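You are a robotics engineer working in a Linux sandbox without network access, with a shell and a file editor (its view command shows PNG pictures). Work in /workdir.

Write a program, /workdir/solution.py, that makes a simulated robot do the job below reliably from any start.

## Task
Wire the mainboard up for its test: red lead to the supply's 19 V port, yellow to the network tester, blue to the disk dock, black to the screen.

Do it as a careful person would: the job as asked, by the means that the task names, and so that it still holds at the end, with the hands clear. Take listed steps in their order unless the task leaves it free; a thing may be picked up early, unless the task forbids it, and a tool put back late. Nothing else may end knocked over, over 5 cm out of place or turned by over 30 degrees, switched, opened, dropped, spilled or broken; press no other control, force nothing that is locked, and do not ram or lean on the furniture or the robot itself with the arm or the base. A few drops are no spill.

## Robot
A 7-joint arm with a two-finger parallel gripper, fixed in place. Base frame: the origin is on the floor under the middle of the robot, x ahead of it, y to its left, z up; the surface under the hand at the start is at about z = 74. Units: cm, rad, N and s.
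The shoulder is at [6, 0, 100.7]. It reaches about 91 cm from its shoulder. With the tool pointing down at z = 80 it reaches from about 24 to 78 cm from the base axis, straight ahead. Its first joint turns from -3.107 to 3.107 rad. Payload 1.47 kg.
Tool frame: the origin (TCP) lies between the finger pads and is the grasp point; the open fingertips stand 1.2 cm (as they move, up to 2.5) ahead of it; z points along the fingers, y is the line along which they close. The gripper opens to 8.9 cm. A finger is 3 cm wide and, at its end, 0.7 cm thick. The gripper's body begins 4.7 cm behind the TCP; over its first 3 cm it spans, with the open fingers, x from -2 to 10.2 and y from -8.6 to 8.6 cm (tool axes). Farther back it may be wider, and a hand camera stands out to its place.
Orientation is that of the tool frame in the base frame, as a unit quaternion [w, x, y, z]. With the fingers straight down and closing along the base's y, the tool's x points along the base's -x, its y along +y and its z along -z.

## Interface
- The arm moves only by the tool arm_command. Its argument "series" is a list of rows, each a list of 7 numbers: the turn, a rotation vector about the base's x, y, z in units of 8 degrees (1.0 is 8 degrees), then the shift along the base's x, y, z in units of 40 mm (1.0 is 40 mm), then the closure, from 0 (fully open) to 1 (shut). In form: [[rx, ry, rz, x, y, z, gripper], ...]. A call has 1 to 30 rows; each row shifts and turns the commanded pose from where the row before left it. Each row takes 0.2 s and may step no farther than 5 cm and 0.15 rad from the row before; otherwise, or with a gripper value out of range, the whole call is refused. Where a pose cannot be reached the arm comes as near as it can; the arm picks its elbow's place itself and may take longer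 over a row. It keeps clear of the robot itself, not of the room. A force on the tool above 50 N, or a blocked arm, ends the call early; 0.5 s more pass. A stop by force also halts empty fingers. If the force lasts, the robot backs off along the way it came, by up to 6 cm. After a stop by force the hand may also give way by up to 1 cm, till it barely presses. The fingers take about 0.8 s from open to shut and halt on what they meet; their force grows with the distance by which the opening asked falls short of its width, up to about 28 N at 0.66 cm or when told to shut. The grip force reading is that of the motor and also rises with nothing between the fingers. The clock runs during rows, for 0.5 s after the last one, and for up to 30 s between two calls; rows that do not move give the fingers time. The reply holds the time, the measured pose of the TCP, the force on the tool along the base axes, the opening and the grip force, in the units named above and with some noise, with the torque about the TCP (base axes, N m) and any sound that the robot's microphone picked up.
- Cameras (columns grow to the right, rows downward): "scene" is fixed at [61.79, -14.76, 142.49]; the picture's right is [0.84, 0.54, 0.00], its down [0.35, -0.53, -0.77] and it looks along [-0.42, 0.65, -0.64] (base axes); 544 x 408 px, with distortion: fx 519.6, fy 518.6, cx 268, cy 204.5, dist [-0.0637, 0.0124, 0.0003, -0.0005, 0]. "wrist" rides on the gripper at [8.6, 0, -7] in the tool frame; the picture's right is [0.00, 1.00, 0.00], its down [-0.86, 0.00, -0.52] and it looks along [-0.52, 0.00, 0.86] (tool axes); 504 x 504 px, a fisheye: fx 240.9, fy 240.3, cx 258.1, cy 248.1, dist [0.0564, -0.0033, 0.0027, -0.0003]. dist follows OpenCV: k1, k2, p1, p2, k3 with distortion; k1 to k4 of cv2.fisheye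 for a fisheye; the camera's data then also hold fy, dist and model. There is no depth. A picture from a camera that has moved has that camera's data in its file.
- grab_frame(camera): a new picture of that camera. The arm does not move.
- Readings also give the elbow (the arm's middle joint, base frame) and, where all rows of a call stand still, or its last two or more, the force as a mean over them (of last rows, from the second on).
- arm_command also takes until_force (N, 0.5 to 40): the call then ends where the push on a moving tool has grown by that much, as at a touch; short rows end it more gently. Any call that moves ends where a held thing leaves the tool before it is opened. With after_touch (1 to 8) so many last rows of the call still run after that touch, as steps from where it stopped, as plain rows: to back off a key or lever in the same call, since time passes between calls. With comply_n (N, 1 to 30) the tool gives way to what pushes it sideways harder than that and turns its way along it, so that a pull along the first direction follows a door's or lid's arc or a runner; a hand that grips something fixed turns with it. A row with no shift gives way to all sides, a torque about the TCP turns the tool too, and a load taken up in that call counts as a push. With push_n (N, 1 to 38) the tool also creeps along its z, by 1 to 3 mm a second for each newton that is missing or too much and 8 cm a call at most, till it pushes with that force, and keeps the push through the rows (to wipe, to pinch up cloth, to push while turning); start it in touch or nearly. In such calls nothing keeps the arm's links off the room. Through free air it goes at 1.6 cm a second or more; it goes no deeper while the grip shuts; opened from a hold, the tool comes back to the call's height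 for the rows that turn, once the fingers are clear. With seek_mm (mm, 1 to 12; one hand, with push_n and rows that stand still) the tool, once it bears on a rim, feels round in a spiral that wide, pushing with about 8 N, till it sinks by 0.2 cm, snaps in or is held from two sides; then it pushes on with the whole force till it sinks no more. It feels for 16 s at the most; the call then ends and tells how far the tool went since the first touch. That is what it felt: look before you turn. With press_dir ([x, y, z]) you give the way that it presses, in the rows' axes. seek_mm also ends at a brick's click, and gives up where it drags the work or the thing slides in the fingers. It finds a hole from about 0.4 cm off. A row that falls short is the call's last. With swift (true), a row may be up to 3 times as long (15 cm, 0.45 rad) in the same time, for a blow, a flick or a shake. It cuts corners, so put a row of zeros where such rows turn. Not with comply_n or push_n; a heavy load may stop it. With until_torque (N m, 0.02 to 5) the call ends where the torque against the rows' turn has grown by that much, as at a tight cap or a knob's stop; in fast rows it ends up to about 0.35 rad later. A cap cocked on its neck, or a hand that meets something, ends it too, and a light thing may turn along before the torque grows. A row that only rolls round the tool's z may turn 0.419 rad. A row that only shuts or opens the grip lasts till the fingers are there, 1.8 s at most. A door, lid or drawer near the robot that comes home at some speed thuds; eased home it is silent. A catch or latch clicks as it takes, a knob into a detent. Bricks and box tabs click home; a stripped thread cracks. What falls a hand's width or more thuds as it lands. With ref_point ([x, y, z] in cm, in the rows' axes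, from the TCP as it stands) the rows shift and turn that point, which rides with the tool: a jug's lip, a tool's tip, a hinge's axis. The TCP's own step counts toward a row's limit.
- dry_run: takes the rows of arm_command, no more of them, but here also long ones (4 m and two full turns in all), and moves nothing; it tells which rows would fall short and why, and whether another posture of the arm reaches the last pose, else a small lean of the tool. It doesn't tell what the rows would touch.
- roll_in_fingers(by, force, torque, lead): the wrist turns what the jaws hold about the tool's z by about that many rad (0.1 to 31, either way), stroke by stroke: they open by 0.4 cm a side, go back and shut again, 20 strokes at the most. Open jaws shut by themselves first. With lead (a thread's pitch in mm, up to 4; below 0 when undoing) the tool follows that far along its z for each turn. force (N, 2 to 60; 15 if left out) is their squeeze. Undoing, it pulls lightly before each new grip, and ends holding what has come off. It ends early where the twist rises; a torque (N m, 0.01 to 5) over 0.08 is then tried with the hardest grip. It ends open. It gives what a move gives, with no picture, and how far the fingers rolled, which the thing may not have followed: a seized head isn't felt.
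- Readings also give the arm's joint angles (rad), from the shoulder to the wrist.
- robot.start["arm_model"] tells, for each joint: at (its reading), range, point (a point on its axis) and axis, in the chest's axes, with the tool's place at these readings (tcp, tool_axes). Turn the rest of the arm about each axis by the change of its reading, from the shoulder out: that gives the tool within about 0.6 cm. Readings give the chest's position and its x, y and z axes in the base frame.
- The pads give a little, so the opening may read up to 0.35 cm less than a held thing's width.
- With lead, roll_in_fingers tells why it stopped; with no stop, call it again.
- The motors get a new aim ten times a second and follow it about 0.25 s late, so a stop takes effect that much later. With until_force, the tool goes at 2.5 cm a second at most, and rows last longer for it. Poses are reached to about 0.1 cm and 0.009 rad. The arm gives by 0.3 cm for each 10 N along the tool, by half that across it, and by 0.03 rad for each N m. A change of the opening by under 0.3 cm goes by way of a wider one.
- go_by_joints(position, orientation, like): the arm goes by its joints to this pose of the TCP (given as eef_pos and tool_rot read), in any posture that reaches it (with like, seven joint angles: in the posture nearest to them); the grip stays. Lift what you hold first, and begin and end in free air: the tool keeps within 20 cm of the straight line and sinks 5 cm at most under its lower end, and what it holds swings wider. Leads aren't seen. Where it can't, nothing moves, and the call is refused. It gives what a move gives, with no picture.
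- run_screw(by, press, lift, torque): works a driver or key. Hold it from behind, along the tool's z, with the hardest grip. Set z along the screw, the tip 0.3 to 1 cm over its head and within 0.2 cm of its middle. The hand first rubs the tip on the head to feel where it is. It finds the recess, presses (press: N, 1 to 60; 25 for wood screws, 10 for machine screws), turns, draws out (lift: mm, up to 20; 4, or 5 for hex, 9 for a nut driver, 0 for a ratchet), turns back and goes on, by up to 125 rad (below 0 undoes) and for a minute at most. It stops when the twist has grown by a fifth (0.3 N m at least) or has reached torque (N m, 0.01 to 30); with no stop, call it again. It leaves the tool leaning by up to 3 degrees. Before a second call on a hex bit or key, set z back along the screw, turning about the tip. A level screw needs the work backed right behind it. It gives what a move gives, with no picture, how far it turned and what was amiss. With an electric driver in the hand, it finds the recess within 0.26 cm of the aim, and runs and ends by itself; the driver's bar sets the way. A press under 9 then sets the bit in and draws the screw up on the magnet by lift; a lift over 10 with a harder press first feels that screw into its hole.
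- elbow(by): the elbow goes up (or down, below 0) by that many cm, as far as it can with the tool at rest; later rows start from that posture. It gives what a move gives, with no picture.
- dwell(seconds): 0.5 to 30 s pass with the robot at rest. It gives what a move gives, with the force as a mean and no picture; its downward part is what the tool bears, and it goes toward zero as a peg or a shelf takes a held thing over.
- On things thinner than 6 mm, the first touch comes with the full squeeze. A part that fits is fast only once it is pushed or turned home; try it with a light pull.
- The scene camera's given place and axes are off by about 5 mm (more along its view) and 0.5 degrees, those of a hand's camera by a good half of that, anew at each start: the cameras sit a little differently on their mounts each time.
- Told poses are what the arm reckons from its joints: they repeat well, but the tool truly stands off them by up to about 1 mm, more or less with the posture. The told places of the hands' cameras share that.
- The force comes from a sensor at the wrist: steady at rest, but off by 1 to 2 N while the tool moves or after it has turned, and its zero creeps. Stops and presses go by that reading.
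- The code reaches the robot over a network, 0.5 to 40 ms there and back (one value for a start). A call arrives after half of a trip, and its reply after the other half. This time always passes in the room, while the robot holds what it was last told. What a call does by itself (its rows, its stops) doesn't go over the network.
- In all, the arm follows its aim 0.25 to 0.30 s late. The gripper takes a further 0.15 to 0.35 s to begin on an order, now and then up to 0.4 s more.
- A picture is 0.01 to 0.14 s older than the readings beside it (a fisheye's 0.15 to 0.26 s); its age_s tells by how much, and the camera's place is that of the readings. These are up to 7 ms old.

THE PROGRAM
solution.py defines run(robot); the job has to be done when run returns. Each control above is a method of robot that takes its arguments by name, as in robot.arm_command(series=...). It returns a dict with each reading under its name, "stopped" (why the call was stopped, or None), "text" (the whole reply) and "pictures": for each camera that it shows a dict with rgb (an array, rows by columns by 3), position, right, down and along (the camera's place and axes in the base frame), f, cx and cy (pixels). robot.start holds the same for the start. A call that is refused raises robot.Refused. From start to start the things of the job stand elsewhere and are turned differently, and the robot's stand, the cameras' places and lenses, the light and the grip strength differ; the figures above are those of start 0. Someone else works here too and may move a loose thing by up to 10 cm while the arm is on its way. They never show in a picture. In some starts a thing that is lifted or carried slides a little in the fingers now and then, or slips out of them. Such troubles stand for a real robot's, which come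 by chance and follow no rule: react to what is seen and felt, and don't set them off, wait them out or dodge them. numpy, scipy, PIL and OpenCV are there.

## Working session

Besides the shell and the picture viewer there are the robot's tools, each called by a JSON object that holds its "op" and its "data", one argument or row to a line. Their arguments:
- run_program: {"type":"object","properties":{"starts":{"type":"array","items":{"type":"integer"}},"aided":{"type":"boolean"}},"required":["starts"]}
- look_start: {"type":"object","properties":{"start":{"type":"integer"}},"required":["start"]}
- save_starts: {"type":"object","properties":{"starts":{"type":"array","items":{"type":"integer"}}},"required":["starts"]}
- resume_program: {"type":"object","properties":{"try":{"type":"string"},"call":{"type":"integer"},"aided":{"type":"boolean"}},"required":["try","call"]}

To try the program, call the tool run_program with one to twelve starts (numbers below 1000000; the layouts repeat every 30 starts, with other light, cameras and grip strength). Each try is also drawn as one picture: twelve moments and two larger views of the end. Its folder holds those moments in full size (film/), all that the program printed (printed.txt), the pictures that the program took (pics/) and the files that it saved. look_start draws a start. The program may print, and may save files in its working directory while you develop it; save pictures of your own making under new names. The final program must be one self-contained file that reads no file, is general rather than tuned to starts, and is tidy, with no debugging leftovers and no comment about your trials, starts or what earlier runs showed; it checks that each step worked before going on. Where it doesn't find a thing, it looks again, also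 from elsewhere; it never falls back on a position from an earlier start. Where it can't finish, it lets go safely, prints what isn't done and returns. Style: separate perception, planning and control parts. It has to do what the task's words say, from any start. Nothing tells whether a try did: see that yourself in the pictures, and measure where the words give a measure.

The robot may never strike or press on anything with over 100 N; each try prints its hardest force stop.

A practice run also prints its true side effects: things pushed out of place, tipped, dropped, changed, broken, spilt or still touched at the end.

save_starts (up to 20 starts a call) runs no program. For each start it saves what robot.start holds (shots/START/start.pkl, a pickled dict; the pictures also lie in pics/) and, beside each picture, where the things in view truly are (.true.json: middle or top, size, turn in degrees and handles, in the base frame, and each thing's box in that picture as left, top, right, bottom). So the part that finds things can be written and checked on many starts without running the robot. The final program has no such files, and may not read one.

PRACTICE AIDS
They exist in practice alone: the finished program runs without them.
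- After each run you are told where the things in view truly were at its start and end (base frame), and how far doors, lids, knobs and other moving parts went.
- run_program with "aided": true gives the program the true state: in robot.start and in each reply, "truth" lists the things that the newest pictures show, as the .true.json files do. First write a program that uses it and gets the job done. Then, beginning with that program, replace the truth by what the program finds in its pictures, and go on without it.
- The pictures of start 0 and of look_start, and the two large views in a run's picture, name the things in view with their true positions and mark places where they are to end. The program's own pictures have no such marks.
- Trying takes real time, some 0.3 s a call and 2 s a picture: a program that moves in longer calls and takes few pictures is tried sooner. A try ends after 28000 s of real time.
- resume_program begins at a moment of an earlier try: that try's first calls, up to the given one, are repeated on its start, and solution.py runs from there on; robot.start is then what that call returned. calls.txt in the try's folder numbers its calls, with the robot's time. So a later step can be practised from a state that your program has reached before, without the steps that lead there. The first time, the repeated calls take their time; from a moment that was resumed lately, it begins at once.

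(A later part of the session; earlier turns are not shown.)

```bash
cd /workdir && ls && wc -l parts/*.py && cat dev/build.sh && cat parts/00_head.py parts/10_things.py parts/40_kin.py parts/60_arm.py
```

```text
__pycache__
bak
dev
parts
pics
runs
shots
solution.py
start0
v
   78 parts/00_head.py
   75 parts/10_things.py
  227 parts/20_see.py
  162 parts/30_plugs.py
   70 parts/40_kin.py
  145 parts/50_plan.py
   64 parts/60_arm.py
  434 parts/70_job.py
 1255 total
#!/bin/bash
# build.sh [final|expfile]
cd /workdir
if [ "$1" = final ]; then cat parts/*.py | grep -v '#D$' > solution.py; else cat parts/*.py dev/held.py $1 dev/rec.py > solution.py; fi
python3 -m py_compile solution.py && wc -l solution.py
"""Wires the mainboard up: each of the four leads goes from the board to its device."""
from collections import Counter, namedtuple
from contextlib import contextmanager
from functools import lru_cache

import cv2
import numpy as np
from scipy.ndimage import maximum_filter
from scipy.optimize import least_squares
from scipy.spatial.transform import Rotation

# ======================================================================================
# Geometry (cm, rad)
# ======================================================================================

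X, Y, Z = np.eye(3)


def turn(vector):
    return cv2.Rodrigues(np.asarray(vector, float))[0]


def turn_vector(matrix):
    return Rotation.from_matrix(matrix).as_rotvec()


def wrap(angle):
    return (angle + np.pi) % (2 * np.pi) - np.pi


def unit(vectors):
    return vectors / (np.linalg.norm(vectors, axis=-1, keepdims=True) + 1e-12)


def grid(xs, ys, zs):
    return np.stack(np.meshgrid(xs, ys, zs, indexing="ij"), axis=-1).reshape(-1, 3).astype(float)


def sheet(xs, ys, z=0.0):
    return grid(xs, ys, z).reshape(len(xs), len(ys), 3)


class Pose:
    """A place p and axes R; `a @ b` chains poses, `a(points)` maps points to the parent."""

    def __init__(self, p=(0, 0, 0), R=np.eye(3)):
        self.p, self.R = np.array(p, float), np.array(R, float)

    def __matmul__(self, other):
        return Pose(self(other.p), self.R @ other.R)

    def __call__(self, points):
        return np.asarray(points, float) @ self.R.T + self.p

    def inverse(self):
        return Pose(-self.p @ self.R, self.R.T)

    def shifted(self, by):
        return Pose(self.p + by, self.R)

    @property
    def heading(self):
        return np.arctan2(self.R[1, 0], self.R[0, 0])


def level(p, heading):
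    return Pose(p, turn(heading * Z))


def hand_pose(p, heading, lean=0.0):
    """Fingers down and leaning towards `heading`, the hand camera behind them."""
    return Pose(p, turn(heading * Z) @ turn((np.pi - lean) * Y))


def between(a, b, share):
    return Pose(a.p + share * (b.p - a.p), turn(share * turn_vector(b.R @ a.R.T)) @ a.R)


# ======================================================================================
# What the things look like
#
# Bench frame: on the mat under the middle of the board's port panel; x points into the
# devices, y to the left. Plug frame: middle of the body's front face; x along the tip.
# ======================================================================================

TABLE_HEIGHT = 74.0
MAT_SIZE = np.array([43.0, 50.0])
MAT_MIDDLE = -6.1
TABLE_EDGE = -29.7

FULL_OPENING = 8.9
FINGER_HALF_WIDTH = 1.405
FINGER_THICKNESS = 0.845

Mark = namedtuple("Mark", "style text width height place")
PORTS = {
    "board DC IN": Mark("round hole", "", 0.65, 0.65, (0, 6.3, 2.6)),
    "board LAN": Mark("hole", "", 1.3, 0.92, (0, 2.1, 2.6)),
    "board USB": Mark("hole", "", 1.34, 0.58, (0, -2.1, 2.6)),
    "board VIDEO": Mark("hole", "", 1.52, 0.58, (0, -6.3, 2.6)),
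    "supply left": Mark("round rimmed hole", "", 0.72, 0.72, (0, 20.8, 2.4)),
    "supply right": Mark("round rimmed hole", "", 0.72, 0.72, (0, 16.8, 2.4)),
    "tester LAN": Mark("hole", "", 1.3, 0.92, (2.5, 13.2, 7.4)),
    "dock USB": Mark("rimmed hole", "", 1.38, 0.64, (0, -13.3, 2.4)),
    "screen VIDEO": Mark("rim", "", 1.58, 0.64, (2.5, -19.6, 7.2)),
}
LABELS = [
    Mark("dark", "DC IN", 2.85, 0.78, (0.04, 6.31, 3.96)),
    Mark("dark", "LAN", 2.3, 0.8, (0.04, 2.07, 3.96)),
    Mark("dark", "USB", 2.3, 0.8, (0.04, -2.08, 3.96)),
    Mark("dark", "VIDEO", 3.3, 0.75, (0.04, -6.26, 3.96)),
    Mark("light", "POWER", 3.2, 0.65, (0.04, 14.82, 5.16)),
    Mark("dark", "LAN", 2.3, 0.8, (2.54, 13.17, 8.75)),
    Mark("light", "USB", 2.3, 0.8, (0.04, -13.29, 3.76)),
    Mark("light", "VIDEO", 3.3, 0.75, (2.54, -19.56, 8.56)),
]
LABEL_OVER_PORT = np.array([0.04, -0.03, 1.36])
MARKS = list(PORTS.values()) + LABELS

# Each device as a box: its lowest and its highest corner.
DEVICES = {
    "board": ((0, -8.4, 0), (16, 8.4, 4.7)),
    "supply": ((0, 10.7, 0), (14, 22.9, 5.7)),
    "dock": ((0, -22.9, 0), (14, -10.7, 5.6)),
    "tester": ((2.5, 11.1, 0), (14, 20.8, 10.6)),
    "screen's foot": ((2.5, -22.1, 0), (14, -11.4, 9.5)),
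    "screen": ((8, -26, 0), (12, -8, 20.5)),
}


def in_device(places, margin):
    """Whether places on the mat lie within a margin of where a device stands."""
    boxes = np.array(list(DEVICES.values()))[..., :2]
    places = np.asarray(places)[..., None, :2]
    return ((places > boxes[:, 0] - margin) & (places < boxes[:, 1] + margin)).all(axis=-1).any(axis=-1)


Lead = namedtuple("Lead", "colour width height tip_length tip_width tip_height")
LEADS = [
    Lead("red", 1.1, 1.1, 1.0, 0.55, 0.55),
    Lead("yellow", 1.4, 1.3, 1.3, 1.17, 0.8),
    Lead("blue", 1.6, 0.9, 0.9, 1.2, 0.45),
    Lead("black", 2.0, 1.1, 0.9, 1.39, 0.45),
]
BODY_LENGTH = 3.0
BOOT_LENGTH = 1.0


def finger_reach(opening):
    """How far the fingertips stand ahead of the TCP; they swing on 5.5 cm links."""
    return np.sqrt(5.5 ** 2 - (opening / 2 - 0.9) ** 2) - 3.0


# ======================================================================================
# Planning
# ======================================================================================


class Kinematics:
    """Chooses postures: with the camera behind the fingers the wrist works near its stops."""

    def __init__(self, start):
        model = start["arm_model"]
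        chest = Pose(start["chest position"], np.array(start["chest axes"]).T)
        self.at = np.array(model["at"])
        self.low, self.high = np.array(model["range"]).T
        self.points = chest(model["point"])
        self.axes = unit(np.array(model["axis"]) @ chest.R.T)
        self.tool = chest @ Pose(model["tcp"], np.array(model["tool_axes"]).T)

    def forward(self, joints):
        R, p = np.eye(3), np.zeros(3)
        points, axes = [], []
        for point, axis, angle in zip(self.points, self.axes, joints - self.at):
            points.append(R @ point + p)
            axes.append(R @ axis)
            R = R @ turn(axis * angle)
            p = points[-1] - R @ point
        tool = Pose(p, R) @ self.tool
        return tool, np.hstack([np.cross(axes, tool.p - np.array(points)) / 30, axes]).T

    def follow(self, joints, goal, steps):
        """Least joint motion towards the goal; also gives the error that is left."""
        for _ in range(steps):
            tool, jacobian = self.forward(joints)
            error = np.r_[(goal.p - tool.p) / 30, turn_vector(goal.R @ tool.R.T)]
            size = np.linalg.norm(error)
            if size < 2e-3:
                break
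            step = np.linalg.solve(jacobian @ jacobian.T + 1e-3 * np.eye(6), error)
            joints = joints + jacobian.T @ step * min(1, 0.6 / size)
        return joints, size

    def track(self, joints, route):
        track = [joints]
        for a, b in zip(route, route[1:]):
            for share in (1 / 3, 2 / 3, 1):
                track.append(self.follow(track[-1], between(a, b, share), 3)[0])
        return np.array(track)

    def strain(self, track):
        """How near a track comes to the joints' stops, and how far it swings the elbow."""
        room = np.minimum(track - self.low, self.high - track)
        strains = 12 * np.maximum(0.08 - room, 0).sum(axis=1) + 0.6 * abs(track[:, 2]) + abs(track[:, 4])
        return strains.max() + 0.3 * strains[-1]

    def posture(self, route, now):
        """The joints at route[0] from which the whole route is easiest, and their strain."""
        reach = route[0].p - self.points[0]
        bearing = np.arctan2(reach[1], reach[0])
        roll = wrap(bearing - route[0].heading)
        options = []
        for swing in (0, 0.3, -0.3, 0.6, -0.6, 0.9, -0.9, 1.2, -1.2):
            seed = np.array([bearing + swing, 0.3 + 0.4 * abs(swing), -swing, 2.0, 0, 0.8, roll])
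            first, error = self.follow(seed, route[0], 20)
            track = self.track(first, route)
            for lap in (0, 2 * np.pi, -2 * np.pi):
                lapped = track + np.r_[np.zeros(6), lap]
                options.append((self.strain(lapped) + 50 * error + 0.05 * abs(lapped[0, 6] - now[6]), lapped[0]))
        strain, joints = min(options, key=lambda option: option[0])
        return np.clip(joints, self.low, self.high), strain


# ======================================================================================
# Control
# ======================================================================================


class Arm:
    """Moves the tool in straight lines and keeps the latest readings."""

    def __init__(self, robot):
        self.robot = robot
        self.kinematics = Kinematics(robot.start)
        self.sounds = ""
        self.note(robot.start)
        self.aim = self.pose
        self.opening = self.width

    def note(self, reply):
        w, x, y, z = reply["tool_rot"]
        self.pose = Pose(reply["eef_pos"], Rotation.from_quat([x, y, z, w]).as_matrix())
        self.force = np.array(reply.get("mean force", reply["ft_force"]), float)
        self.width = reply["width"]
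        self.joints = np.array(reply["joint angles"])
        self.stopped = reply["stopped"]
        self.sounds += str(reply.get("heard", ""))

    def move(self, goal, speed=15.0, rest=0, opening=None, **options):
        """Goes to the goal at `speed` cm/s, then stands `rest` rows. False if it was stopped."""
        if opening is not None:
            self.opening = opening
        closure = float(np.clip(1 - self.opening / FULL_OPENING, 0, 1))
        shift, twist = goal.p - self.aim.p, turn_vector(goal.R @ self.aim.R.T)
        count = int(np.ceil(max(np.linalg.norm(shift) / (0.2 * speed), np.linalg.norm(twist) / 0.12) - 1e-6))
        step = np.r_[twist / np.radians(8), shift / 4] / max(count, 1)
        rows = [step.tolist() + [closure]] * count + [[0.0] * 6 + [closure]] * rest
        for first in range(0, len(rows), 30):
            self.note(self.robot.arm_command(series=rows[first:first + 30], **options))
            if self.stopped:
                self.aim = self.pose
                return False
        self.aim = goal
        return True

    def shift(self, by, **options):
        return self.move(self.aim.shifted(by), **options)

    def grip(self, opening, rest=3):
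        self.move(self.aim, rest=rest, opening=opening)

    def press(self, direction, force, goal=None, **options):
        """Pushes with a force, on the way to a goal if there is one, and eases off again."""
        if self.move(goal or self.aim, speed=0.2, rest=8, push_n=force, press_dir=direction.tolist(), **options):
            self.move(self.aim, rest=6, push_n=1, press_dir=direction.tolist())
        self.aim = self.pose

    def is_at(self, goal):
        error = goal.inverse() @ self.pose
        return np.linalg.norm(error.p) < 0.3 and np.linalg.norm(turn_vector(error.R)) < 0.05

    def take_posture(self, pose, joints):
        x, y, z, w = Rotation.from_matrix(pose.R).as_quat().tolist()
        self.note(self.robot.go_by_joints(position=pose.p.tolist(), orientation=[w, x, y, z], like=joints.tolist()))
        self.aim = self.pose if self.stopped else pose
```

```bash
cd /workdir && cat parts/70_job.py
```

```text
class Setback(Exception):
    """A step didn't work."""


TRAVEL_HEIGHT = 15.5
HOVER = 8.0
INSPECTION_OPENING = 4.5
SURE = 0.62
NOSE_UP = 0.05  # The push tips the hand, and a plug that goes in nose down jams.
LOOKOUTS = [(-9, 0, 20), (-8, 13, 17), (-8, -13, 17), (-15, 6, 16), (-15, -6, 16), (-6, 20, 16), (-6, -20, 16)]
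SURVEY = [((-9, 0, 20), -0.2, 0.05), ((-9, 16, 14), 0, 0.3), ((-9, 12, 12), -0.5, 0.3), ((-9, 0, 11), 0, 0.5), ((-9, -12, 14), -0.45, 0.3)]

# A seated plug as it looked from above, and the arm's posture for that picture.
Seat = namedtuple("Seat", "lead picture joints")

# What is to be done with a loose plug: its port, whether it is due there or only in the way,
# and how often each hold has been tried in vain.
Errand = namedtuple("Errand", "lead port due failed")


class Job:
    def __init__(self, robot):
        self.robot = robot
        self.arm = Arm(robot)
        self.bench = self.mount = self.held = None
        self.ports = {}
        self.seated = {}
        self.unsure = []
        self.views = []

    # ---- Moving about and looking -----------------------------------------------------

    def overhead(self, pose):
        """The pose raised to where the hand can turn freely."""
        x, y, z = self.bench.inverse()(pose.p)
        return Pose(self.bench([min(x, -6), y, max(z, TRAVEL_HEIGHT)]), pose.R)

    def rise(self):
        goal = self.overhead(self.arm.aim)
        self.arm.shift(min(goal.p[2] - self.arm.aim.p[2], 6) * Z, speed=10)
        self.arm.move(goal, speed=20)

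    def travel(self, route):
        """Goes to the route's beginning in a posture that suits all of it."""
        self.rise()
        self.arm.take_posture(route[0], self.arm.kinematics.posture(route, self.arm.joints)[0])

    def approach(self, route, opening):
        """Goes to the route's beginning, by way of another posture if this one doesn't suit it."""
        arm, kinematics = self.arm, self.arm.kinematics
        strain = kinematics.strain(kinematics.track(arm.joints, [arm.aim] + route))
        if strain > 1 and strain > kinematics.posture(route, arm.joints)[1] + 0.4:
            self.travel([self.overhead(route[0])] + route)
        arm.move(route[0], rest=2, opening=opening)
        if not arm.is_at(route[0]):
            raise Setback("the hand can't get over the plug")

    def picture(self):
        data = self.robot.grab_frame(camera="wrist")["pictures"]["wrist"]
        return Picture(data, self.arm.pose, self.mount, self.arm.width)

    def look_from(self, place):
        poses = [self.bench @ hand_pose(place, heading, 0.05) for heading in (-0.4, 0, 0.4)]
        self.travel([min(poses, key=lambda pose: self.arm.kinematics.posture([pose], self.arm.joints)[1])])
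        self.arm.grip(2.5, rest=1)
        return View(self.picture(), self.bench)

    def find_bench(self):
        pictures = [Picture(self.robot.start["pictures"]["scene"])]
        for bearing in (0.8, 0.0, 1.6, -0.8, None):
            bench = find_mat(pictures[-1:]) or find_mat(pictures)
            if bench:
                yield bench
            if bearing is not None:
                pose = hand_pose(turn(bearing * Z) @ (48, 0, TABLE_HEIGHT + 34), bearing - 0.3)
                self.arm.shift((pose.p[2] - self.arm.aim.p[2]) * Z)
                self.arm.take_posture(pose, self.arm.kinematics.posture([pose], self.arm.joints)[0])
                pictures.append(self.picture())

    def survey(self):
        """Finds the bench, measures it and the camera's mount, and reads which port is which."""
        for self.bench in self.find_bench():
            route = [self.bench @ hand_pose(*view) for view in SURVEY]
            self.arm.take_posture(route[0], self.arm.kinematics.posture(route, self.arm.joints)[0])
            pictures = []
            for pose in route:
                self.arm.move(pose, rest=2, opening=FULL_OPENING)
                pictures.append(self.picture())
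            fitted = calibrate(pictures, self.bench)
            if fitted:
                self.bench, self.mount = fitted
                keep("cal", B=self.bench, m=self.mount)  #D
                self.ports = {"red": ["board DC IN", find_19_volt_port(pictures, self.bench)], "yellow": ["board LAN", "tester LAN"],
                              "blue": ["board USB", "dock USB"], "black": ["board VIDEO", "screen VIDEO"]}
                return
        raise Setback("the mainboard and its devices were not found")

    def loose_plugs(self, view, lead):
        return find_plugs(view, self.bench, lead, [port for port in self.ports[lead.colour] if port in self.seated])

    def search(self, lead):
        """Looks from one place after another till the lead's loose plugs are seen well."""
        side = 0.8 * np.mean([PORTS[port].place[1] for port in self.ports[lead.colour]])
        looks = []
        for place in [(-9, side, 18)] + sorted(LOOKOUTS, key=lambda place: abs(place[1] - side)):
            view = self.look_from(place)
            looks.append((self.loose_plugs(view, lead), view))
            sightings, view = max(looks, key=lambda look: sum(sighting.likeness ** 3 for sighting in look[0]))
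            self.views = [view]
            sure = [sighting.plug for sighting in sightings if sighting.likeness > SURE]
            if len(sure) >= (len(self.open_ports(lead)) if len(looks) < 3 else 1):
                return sure
        return [sighting.plug for sighting in sightings[:1]]

    # ---- Taking and putting down ------------------------------------------------------

    def best_grasp(self, lead, plug, failed):
        return plan_grasp(self.views, self.bench, lead, plug, self.seated, failed)

    def free_place(self, errand, plug, grasp):
        earlier = [port for other in LEADS[:LEADS.index(errand.lead)] for port in self.ports[other.colour]]
        return plan_parking(self.views, self.bench, errand.lead, plug, grasp, errand.port, self.seated, earlier)

    def plan_move(self, errand, plug):
        """The grasp, the free place for the plug if it can't go straight to the port, and the hand's route."""
        grasp = self.best_grasp(errand.lead, plug, errand.failed)
        if np.isinf(grasp.cost):
            raise Setback("there is no room for the hand")
        hand = plug.inverse() @ grasp.hand
        route = [grasp.hand.shifted(HOVER * Z), grasp.hand]
        if errand.due and grasp.for_plugging:
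            direct = route + [self.bench @ Pose(PORTS[errand.port].place) @ hand]
            if self.arm.kinematics.posture(direct, self.arm.joints)[1] < 3.2:
                return grasp, None, direct
        spot = self.free_place(errand, plug, grasp)
        return grasp, spot, route + [spot @ hand]

    def look_closely(self, lead, plug, grasp, route):
        """Makes sure of the plug's pose from close above it."""
        reverse = grasp.hand.R[:, 0] @ plug.R[:, 0] > 0
        self.approach([hand_pose(plug([-1.9, 0, 2.2 + HOVER]), plug.heading + np.pi * reverse)] + route, max(grasp.opening, 2.2))
        self.views.append(View(self.picture(), self.bench))
        for seen, likeness in self.loose_plugs(self.views[-1], lead) + [fit_plug(self.views[-1], lead, plug)]:
            if likeness > 0.4 and np.linalg.norm(seen(PLUG_MIDDLE.p) - plug(PLUG_MIDDLE.p)) < 1.0:
                log("close", likeness, (plug.inverse() @ seen).p, truly(lead, seen))  #D
                return seen
        raise Setback("the plug isn't where it was seen")

    def lower(self, hand):
        """Lowers the hand gently; gives how far above the goal something stopped it."""
        arm = self.arm
        if arm.aim.p[2] < hand.p[2] + 2 or arm.move(hand.shifted(1.6 * Z), speed=2.5, until_force=4):
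            arm.move(hand, speed=0.8, until_force=3)
        return arm.pose.p[2] - hand.p[2] if arm.stopped else 0.0

    def take_cable(self, plug, grasp):
        if self.lower(grasp.hand) > 0.45:
            raise Setback("something is under the fingers")
        self.arm.grip(0)
        log("cable", self.arm.width, self.picture() and "")  #D
        if self.arm.width < 0.1:
            raise Setback("the fingers missed the cable")
        self.held = self.arm.pose.inverse() @ plug

    def take_plug(self, lead, plug, grasp):
        """Grips the plug, but only once it is sure that nothing else is between the fingers."""
        arm = self.arm
        room = lead.height - FINGERTIP_HEIGHT - self.lower(grasp.hand)
        for lift in (0.13 * bool(arm.stopped), 0.28):
            room -= lift
            if room < 0.28:
                raise Setback("something is in the fingers' way")
            if lift:
                arm.shift(lift * Z)
            arm.grip(lead.width + 0.05, rest=2)
            if arm.width < lead.width + 0.2 and not arm.stopped:
                break
            arm.grip(grasp.opening, rest=2)
        else:
            raise Setback("something else is between the fingers")
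        arm.grip(lead.width - 0.8)
        if abs(arm.width - lead.width) > 0.2:
            raise Setback("the fingers missed the plug")
        x, _, z = arm.pose.inverse()(plug.p)
        forward = np.sign(arm.pose.R[:, 0] @ plug.R[:, 0])
        self.held = Pose([x, 0, z], np.diag([forward, -forward, -1]))

    def carry(self, plug, **options):
        """Brings the held plug to this pose and makes sure that it is still held."""
        width = self.arm.width
        arrived = self.arm.move(plug @ self.held.inverse(), **options)
        if self.arm.width < width - 0.45:
            raise Setback("the plug slipped out of the fingers")
        return arrived

    def draw_clear(self, lead):
        """Draws the held plug back from under the seated ones, which it would lever out."""
        plug = self.arm.aim @ self.held
        distance = way_out(self.bench, lead, plug, self.seated)
        if distance > 0.3:
            log("NOTE draw clear", distance)  #D
            self.carry(plug.shifted(0.4 * Z), speed=2)
            self.carry(plug.shifted(0.4 * Z - distance * self.bench.R[:, 0]), speed=2.5, until_force=5)

    def park(self, spot, lift=1.6):
        """Lays the held plug down on a free place, without tugging at the other leads."""
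        plug = self.arm.aim @ self.held
        log("park", "", self.bench.inverse()(plug.p), self.bench.inverse()(spot.p))  #D
        height = max(plug.p[2], spot.p[2] + lift)
        for pose in (plug, spot):
            self.carry(Pose([*pose.p[:2], height], pose.R), speed=2.5, until_force=5)
        self.lower(self.arm.aim.shifted((spot.p - (self.arm.aim @ self.held).p) * Z))

    def let_go(self):
        if self.arm.opening < self.arm.width - 0.1 or self.arm.width < 1.3:
            self.arm.grip(max(self.arm.width + 0.8, 1.4))
        self.held = None

    # ---- Plugging in ------------------------------------------------------------------

    def bring_to_port(self, lead, port):
        """Carries the held plug up to the port, till its tip touches. False if something is in the way."""
        home = self.bench @ Pose(PORTS[port].place)

        def before(gap):
            return home @ Pose(-gap * X, turn(-NOSE_UP * Y)) @ Pose(-lead.tip_length * X)

        log("held", self.held.p, self.arm.width, held_edges(self.picture(), lead, self.held), truly(lead, self.arm.pose @ self.held))  #D
        keep("held", held=self.held, lead=lead.colour)  #D
        height = max(home.p[2] + 0.5, self.bench.p[2] + 5.5)
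        stage = before(3.5 + PORTS[port].place[0])
        for pose in (self.arm.aim @ self.held, stage):
            if not self.carry(Pose([*pose.p[:2], height], pose.R), speed=8):
                return False
        self.carry(stage, speed=6, rest=2)
        log("stage", port, held_edges(self.picture(), lead, self.held), truly(lead, self.arm.pose @ self.held))  #D
        keep("stage", held=self.held, lead=lead.colour)  #D
        self.carry(before(1.2), speed=4)
        self.carry(before(-lead.tip_length - 0.3), speed=0.8, until_force=5)
        return True

    def push_home(self, lead, port, latched=False):
        """Pushes the held plug in, rocking it if need be. True if it holds; if not, it is drawn out again.

        A plug snaps as it comes home, unless it is `latched` already."""
        arm, inward = self.arm, self.bench.R[:, 0]
        home = self.bench @ Pose(PORTS[port].place)

        def gap():
            return (home.p - arm.pose(self.held.p)) @ inward

        def is_home():
            return "snap" in arm.sounds or (latched and gap() < 0.3)

        log("touch", gap() - lead.tip_length)  #D
        arm.press(inward, 15, seek_mm=6)
        log("seek", gap(), arm.sounds)  #D
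        for force, rock in ((12, -0.15), (12, -0.15), (20, 0)):
            if is_home() or gap() > lead.tip_length - 0.25:
                break
            arm.press(inward, force, home @ Pose(R=turn(rock * Y)) @ home.inverse() @ arm.aim)
            log("NOTE rock", rock, gap(), arm.sounds, self.picture() and truly(lead, home))  #D
        arm.grip(0)
        if is_home() and self.resists_pull(inward):
            log("SEATED", port, (home.inverse() @ arm.pose @ self.held).p)  #D
            return True
        log("NOTE push failed", port)  #D
        arm.shift(-(4 + PORTS[port].place[0]) * inward, speed=2)
        return False

    def resists_pull(self, inward):
        arm = self.arm
        force = arm.force
        arm.shift(-0.14 * inward, rest=3)
        log("pull", (arm.force - force) @ inward)  #D
        holds = (arm.force - force) @ inward > 1 and "pop" not in arm.sounds
        arm.shift(0.14 * inward)
        return holds

    def leave_seated(self, lead, port):
        """Lets go, and notes from above how the plug sits."""
        self.let_go()
        self.rise()
        self.arm.grip(INSPECTION_OPENING, rest=2)
        picture = self.picture()
        log("share", port, seated_share(View(picture, self.bench), self.bench, lead, port), truly(lead, self.bench @ Pose(PORTS[port].place)))  #D
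        if seated_share(View(picture, self.bench), self.bench, lead, port) < 0.3:
            raise Setback("the plug didn't stay in its port")
        self.seated[port] = Seat(lead, picture, self.arm.joints)

    def lay_aside(self, errand, grasp):
        self.park(self.free_place(errand, self.arm.aim @ self.held, grasp))

    @contextmanager
    def attempt(self, lead):
        """Ends with the plug let go, whether the steps inside work or not."""
        self.arm.sounds = ""
        try:
            yield
        except (Setback, self.robot.Refused) as reason:
            print(f"The {lead.colour} lead: {reason}.")
            log("SETBACK", reason)  #D
        self.let_go()

    def handle(self, errand, plug):
        """Puts the plug into its port, or else lays it on a better place."""
        lead, port, _, failed = errand
        with self.attempt(lead):
            grasp, _, route = self.plan_move(errand, plug)
            log("hover", lead.colour, port, grasp.cost, grasp.hold)  #D
            plug = self.look_closely(lead, plug, grasp, route)
            grasp, spot, route = self.plan_move(errand, plug)
            log("take", grasp.cost, grasp.hold, grasp.opening, spot is None)  #D
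            failed[grasp.hold] += 1
            self.approach(route, grasp.opening)
            if grasp.by_cable:
                self.take_cable(plug, grasp)
            else:
                self.take_plug(lead, plug, grasp)
                failed.clear()
            self.draw_clear(lead)
            if spot:
                self.park(spot, lift=0.7 if grasp.by_cable else 1.6)
            elif self.bring_to_port(lead, port) and self.push_home(lead, port):
                self.leave_seated(lead, port)
            else:
                self.lay_aside(errand, grasp)

    def reseat(self, lead, port, drift):
        """Takes hold of a plug that has shifted in its port and pushes it home again."""
        plug, opening = self.bench @ Pose(PORTS[port].place + drift * [1, 0, 0]), lead.width + 1.0
        hand = hand_pose(plug([-2.2, 0, finger_reach(opening) - lead.height / 2]), plug.heading)
        grasp = Grasp(0, hand, opening, 2.2, True, False)
        log("NOTE reseat", port, drift)  #D
        with self.attempt(lead):
            self.approach([hand.shifted(6 * Z), hand], opening)
            self.take_plug(lead, plug, grasp)
            del self.seated[port]
            if self.push_home(lead, port, latched=True):
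                self.leave_seated(lead, port)
            else:
                self.lay_aside(Errand(lead, port, True, Counter()), grasp)

    # ---- The whole job ----------------------------------------------------------------

    def open_ports(self, lead):
        return [port for port in self.ports[lead.colour] if port not in self.seated]

    def in_the_way(self, lead):
        """The later leads' plugs that lie under this lead's ports: (lead, plug, port)."""
        for other in filter(self.open_ports, LEADS[LEADS.index(lead) + 1:]):
            plugs = [plug for plug, likeness in self.loose_plugs(self.views[0], other) if likeness > SURE]
            for plug, port, _ in pair_up(self.bench, plugs, self.open_ports(other)):
                if hemmed_in(self.bench, other, plug, self.open_ports(lead)):
                    yield other, plug, port

    def make_room(self, lead):
        """Moves the later leads' plugs from under this lead's ports; gives its own plugs, if just seen."""
        failed = Counter()
        for _ in range(4):
            plugs = self.search(lead)
            other, plug, port = next(self.in_the_way(lead), (None, None, None))
            if not other:
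                return plugs
            self.handle(Errand(other, port, False, failed), plug)
        return []

    def connect(self, lead):
        failed = Counter()
        plugs = self.make_room(lead)
        for _ in range(12):
            ports = self.open_ports(lead)
            plugs = ports and (plugs or self.search(lead))
            if not plugs:
                return
            plug, port, _ = min(pair_up(self.bench, plugs, ports), key=lambda pair: pair[2] + self.best_grasp(lead, pair[0], failed).cost)
            self.handle(Errand(lead, port, True, failed), plug)
            plugs = []

    def inspect(self):
        """Looks at each seated plug as it was seen before and sees to those that moved; gives their ports."""
        moved = []
        for port in sorted(self.seated, key=lambda port: PORTS[port].place[1]):
            lead, earlier, joints = self.seated[port]
            self.rise()
            self.arm.take_posture(earlier.tool, joints)
            self.arm.grip(INSPECTION_OPENING, rest=2)
            picture = self.picture()
            drift = plug_drift(earlier, picture, self.bench, lead, port)
            if seated_share(View(picture, self.bench), self.bench, lead, port) < 0.3:
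                log("NOTE gone", port)  #D
                del self.seated[port]
            elif (abs(drift[:2]) > [0.13, 0.25]).any():
                self.reseat(lead, port, drift)
            else:
                continue
            moved.append(port)
        return moved

    def wire_up(self):
        self.survey()
        for _ in range(4):
            for lead in LEADS:
                if self.open_ports(lead):
                    self.connect(lead)
            self.unsure = self.inspect()
            if not self.unsure and not any(map(self.open_ports, LEADS)):
                return

    def withdraw(self):
        self.let_go()
        if self.mount:
            self.rise()

    def report(self):
        for lead in LEADS:
            ports = self.open_ports(lead) if self.ports else ["either end"]
            if ports:
                print(f"Not done: the {lead.colour} lead isn't plugged in at {' or '.join(ports)}.")
            elif any(port in self.unsure for port in self.ports[lead.colour]):
                print(f"Not sure: the {lead.colour} lead is plugged in, but may not be fully home.")
            else:
                print(f"Done: the {lead.colour} lead joins {' and '.join(self.ports[lead.colour])}.")


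def run(robot):
    job = Job(robot)
    try:
        job.wire_up()
    except (Setback, robot.Refused) as reason:
        print("Stopped:", reason)
    finally:
        job.withdraw()
        job.report()
```

```bash
cd /workdir && cat parts/50_plan.py
```

```text
def hand_points(opening):
    """Points on the outside of the fingers, knuckles, palm, camera and wrist."""
    half, end = opening / 2, finger_reach(opening)
    parts = [([-1.45, 0, 1.45], half + 0.9, [0.3, 2]), ([-1.5, 0, 1.5], half + 1.4, [2.2, 4]), ([-1.5, 1.5], half + 2.2, [4.4]),
             ([-1.5, 1.5], half + 3.2, [5.4, 6.3]), ([-1.9, 1.9], 6.5, [7.2, 10]), ([6, 10.3], 1.8, [7.2, 10]), ([-4.5, 4.5], 3.5, [14, 19])]
    return np.vstack([grid(xs, np.linspace(-wide, wide, 9), end - np.array(heights)) for xs, wide, heights in parts])


def obstacles(ports):
    """The devices, the plugs in these ports and the stiff ends of their cables, as boxes."""
    parts = np.array([[(-3.8, -0.9, -7), (0, 0.9, 0.65)], [(-6.5, -0.15, -7), (-3.8, 0.15, -0.4)]])
    return np.array(list(DEVICES.values()) + [PORTS[port].place + part for port in ports for part in parts])


def intrusion(hand, opening, boxes):
    """How deep the hand (in the bench frame) comes into any box or the margin round it."""
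    points = hand(hand_points(opening))[:, None]
    return max(np.minimum(points - boxes[:, 0], boxes[:, 1] - points).min(axis=2).max() + 0.2, 0)


def overhung(places, ports):
    """How much each place on the mat would lie under a lead that hangs from these ports."""
    sideways = [ramp(abs(places[..., 1] - PORTS[port].place[1]), 3.6, 2.0) for port in ports]
    return np.max(sideways + [0 * places[..., 0]], axis=0) * ramp(places[..., 0], -14, -8)


def way_out(bench, lead, plug, ports):
    """How far a plug has to be drawn back to be clear of the devices and of the plugs in these ports."""
    places = (bench.inverse() @ plug)(grid(np.linspace(-6, lead.tip_length, 8), 0, 0))
    under = [x + 7 for x, y, _ in places for port in ports if abs(y - PORTS[port].place[1]) < lead.width / 2 + 1.1]
    return max(under + [places[:, 0].max() + 1])


def hemmed_in(bench, lead, plug, ports):
    """Whether a plug would be hard to take once these ports are in use."""
    lying, opening = bench.inverse() @ plug, lead.width + 0.6
    hand = hand_pose(lying([-2.2, 0, FINGERTIP_HEIGHT - lead.height / 2 + finger_reach(opening)]), lying.heading)
    return overhung(lying(-2 * X), ports) > 0.5 or intrusion(hand, opening, obstacles(ports)[len(DEVICES):]) > 0


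def hindrance(views, bench, lead, plug, cable, seated):
    """A function that tells, per square cm, how bad it is to put a finger down on given places."""
    cell, corner = 0.1, np.array([-17.0, -12.0])
    ground = sheet(np.arange(corner[0], 5, cell), np.arange(corner[1], 12, cell))
    along, aside = ground[..., 0], abs(ground[..., 1])

    def cells(places):
        return ((plug.inverse()(places)[..., :2] - corner) / cell)[..., ::-1]

    half_width = np.select([along > lead.tip_length, along > 0.3, along > -BODY_LENGTH - 0.3, along > -BODY_LENGTH - BOOT_LENGTH],
                           [-1, lead.tip_width / 2, lead.width / 2, 0.35], -1)
    own = (aside < half_width + 0.2).astype(np.uint8)
    cv2.polylines(own, [cells([pose.p for pose in cable]).round().astype(np.int32)], False, 1, 9)
    around = clutter(views, plug(ground + (0.4 - lead.height / 2) * Z)) * (1 - own)
    bulky = cv2.morphologyEx(around, cv2.MORPH_OPEN, cv2.getStructuringElement(cv2.MORPH_ELLIPSE, (9, 9)))
    raised = clutter(views[-1:], plug(ground + (lead.height / 2 + 0.1) * Z), but=lead)
    across = cv2.morphologyEx(raised * (aside < half_width - 0.05), cv2.MORPH_OPEN, np.ones((2, 2))) > 0.5
    from_crossing = cv2.distanceTransform((~across).astype(np.uint8), cv2.DIST_L2, 3) * cell
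    hanging = clutter(views[-1:], plug(ground + 1.4 * Z), but=lead) * overhung((bench.inverse() @ plug)(ground), seated)
    chart = 0.3 * around + 4 * bulky + 4 * raised * ramp(from_crossing, 4.5, 2.5) + 0.2 * raised + 1.5 * hanging
    keep("chart", chart=(100 * chart).clip(0, 255).astype("u1"))  #D
    return lambda places: sample(chart, cells(places))


# How far behind the body's front the fingers' middle may be, and what that costs.
PLUGGING_HOLDS = {1.9: 0.0, 2.2: 0.1, 2.5: 0.3}
SHIFTING_HOLDS = {3.1: 1.3, 3.6: 1.5, 1.1: 1.2, 0.3: 1.5, -0.4: 2.0}
FINGERTIP_HEIGHT = 0.2
Grasp = namedtuple("Grasp", "cost hand opening hold for_plugging by_cable")


def plan_grasp(views, bench, lead, plug, seated, failed):
    """The best way to take a plug; where it can't be held for plugging, a way to shift it."""
    cable = trace_cable(views[-1], lead, plug)
    hindrance_at, boxes = hindrance(views, bench, lead, plug, cable, seated), obstacles(seated)
    holds = [(back, cost + tight, plug @ Pose([-back, 0, FINGERTIP_HEIGHT - lead.height / 2]), lead.width + 1.1 - 2 * tight, False)
             for back, cost in {**PLUGGING_HOLDS, **SHIFTING_HOLDS}.items() for tight in (0, 0.25)]
    for step in np.arange(0.5, len(cable) - 2, 0.5):
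        ends = [between(cable[int(at)], cable[int(at) + 1], at % 1).p for at in (max(step - 1, 0), step + 1)]
        middle = between(cable[int(step)], cable[int(step) + 1], step % 1).p
        heading = np.arctan2(*(ends[0] - ends[1])[1::-1])
        bulge = np.linalg.norm(np.mean(ends, axis=0) - middle)
        holds.append((BODY_LENGTH + BOOT_LENGTH + step, 1.6 + 0.1 * step + 4 * bulge, level(middle - 0.55 * Z, heading), 1.4, True))
    options = []
    for hold, cost, place, opening, by_cable in holds:
        half = np.array([FINGER_HALF_WIDTH, opening / 2 + FINGER_THICKNESS]) + 0.15
        footprint = place(sheet(*np.linspace(-half, half, 30).T))
        cost += hindrance_at(footprint).mean() * 4 * half.prod() * (3 if by_cable else 1)
        cost += 1.2 * sum(count for other, count in failed.items() if abs(other - hold) < 0.65)
        for reverse in (False, True):
            hand = hand_pose(place.p + finger_reach(opening) * Z, place.heading + np.pi * reverse)
            depth = intrusion(bench.inverse() @ hand, opening, boxes)
            total = cost + 20 * depth + 2.2 * reverse if depth < 0.3 else np.inf
            options.append(Grasp(total, hand, opening, hold, hold in PLUGGING_HOLDS and not reverse, by_cable))
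    return min(options, key=lambda grasp: grasp.cost)


def pair_up(bench, plugs, ports):
    """Which plug may go to which port without crossing the lead: (plug, port, drawback)."""
    def place(plug):
        return bench.inverse()(plug(-2 * X))

    def side(port):
        return PORTS[port].place[1]

    if len(plugs) == 1:
        return [(plugs[0], min(ports, key=lambda port: abs(side(port) - place(plugs[0])[1])), 0.0)]
    plugs, ports = sorted(plugs, key=lambda plug: place(plug)[1]), sorted(ports, key=side)
    return [(plug, port, 2 * overhung(place(other), [port]) + 0.03 * np.linalg.norm(place(other) - PORTS[port].place))
            for plug, other, port in zip(plugs, plugs[::-1], ports)]


def plan_parking(views, bench, lead, plug, grasp, port, seated, earlier):
    """A free place near the plug and towards its port, turned so that the wrist has room.

    It lies clear of the leads that hang from the `seated` ports or will hang from the `earlier` ones."""
    cell, start = 0.2, bench.inverse() @ plug @ Pose(-2 * X)
    ground = sheet(np.arange(-29, 0, cell), np.arange(-27, 27, cell), lead.height / 2)
    itself = (abs(start.inverse()(ground) + 2 * X) < [5.5, lead.width / 2 + 0.5, 9]).all(axis=-1)
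    taken = np.where(itself, clutter(views, bench(ground), but=lead), clutter(views, bench(ground)))
    bulky = cv2.morphologyEx(taken, cv2.MORPH_OPEN, np.ones((4, 4)))
    way = (ground - start.p) * [1, 1, 0]
    distance = np.linalg.norm(way, axis=-1)
    outside = np.maximum(abs(ground[..., :2] - (-12, 0)) - (6.5, 21), 0).max(axis=-1)
    way_cost = (0.08 * distance + 0.006 * distance ** 2 + 3 * ramp(distance, 3.5, 2)
                + sum(overhung(start.p + share * way - 3 * X, seated) for share in (0.25, 0.5, 0.75)))
    place_cost = (0.1 * abs(ground[..., 1] - PORTS[port].place[1]) + 4 * overhung(ground, [*seated, *earlier])
                  + 0.15 * outside ** 2 + 9 * (ground[..., 0] > -5.5))
    bearing = wrap(np.arctan2(plug.p[1], plug.p[0]) - bench.heading)
    headings = bearing - np.clip(bearing, -0.15, 0.15) + np.array([0, 0.3, -0.3])
    if grasp.by_cable:
        way_cost += 0.4 * ramp(grasp.hold, 4.5, 8) * (distance + way @ start.R[:, 0])
        headings = [start.heading]
    span = np.arange(-25, 26) * cell
    options = []
    for heading in headings:
        along, across, _ = np.moveaxis(sheet(span, span) @ turn(heading * Z), -1, 0)
        under, beside = (ramp(abs(along - 0.4), 3.8, 2.8) * ramp(abs(across) - lead.width / 2, *edge) for edge in ((0.6, 0.2), (2.2, 1.0)))
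        crowding = (cv2.filter2D(taken, -1, 0.7 * under + 0.4 * beside) + cv2.filter2D(bulky, -1, 0.8 * beside)) * cell ** 2
        kink = 0 if grasp.by_cable else abs(way @ start.R[:, 1] - 9 * np.sin(heading - start.heading))
        cost = way_cost + place_cost + crowding + abs(heading - headings[0]) + 0.12 * kink
        options.append((cost.min(), level(ground.reshape(-1, 3)[cost.argmin()], heading)))
    return bench @ min(options, key=lambda option: option[0])[1] @ Pose(2 * X)
```

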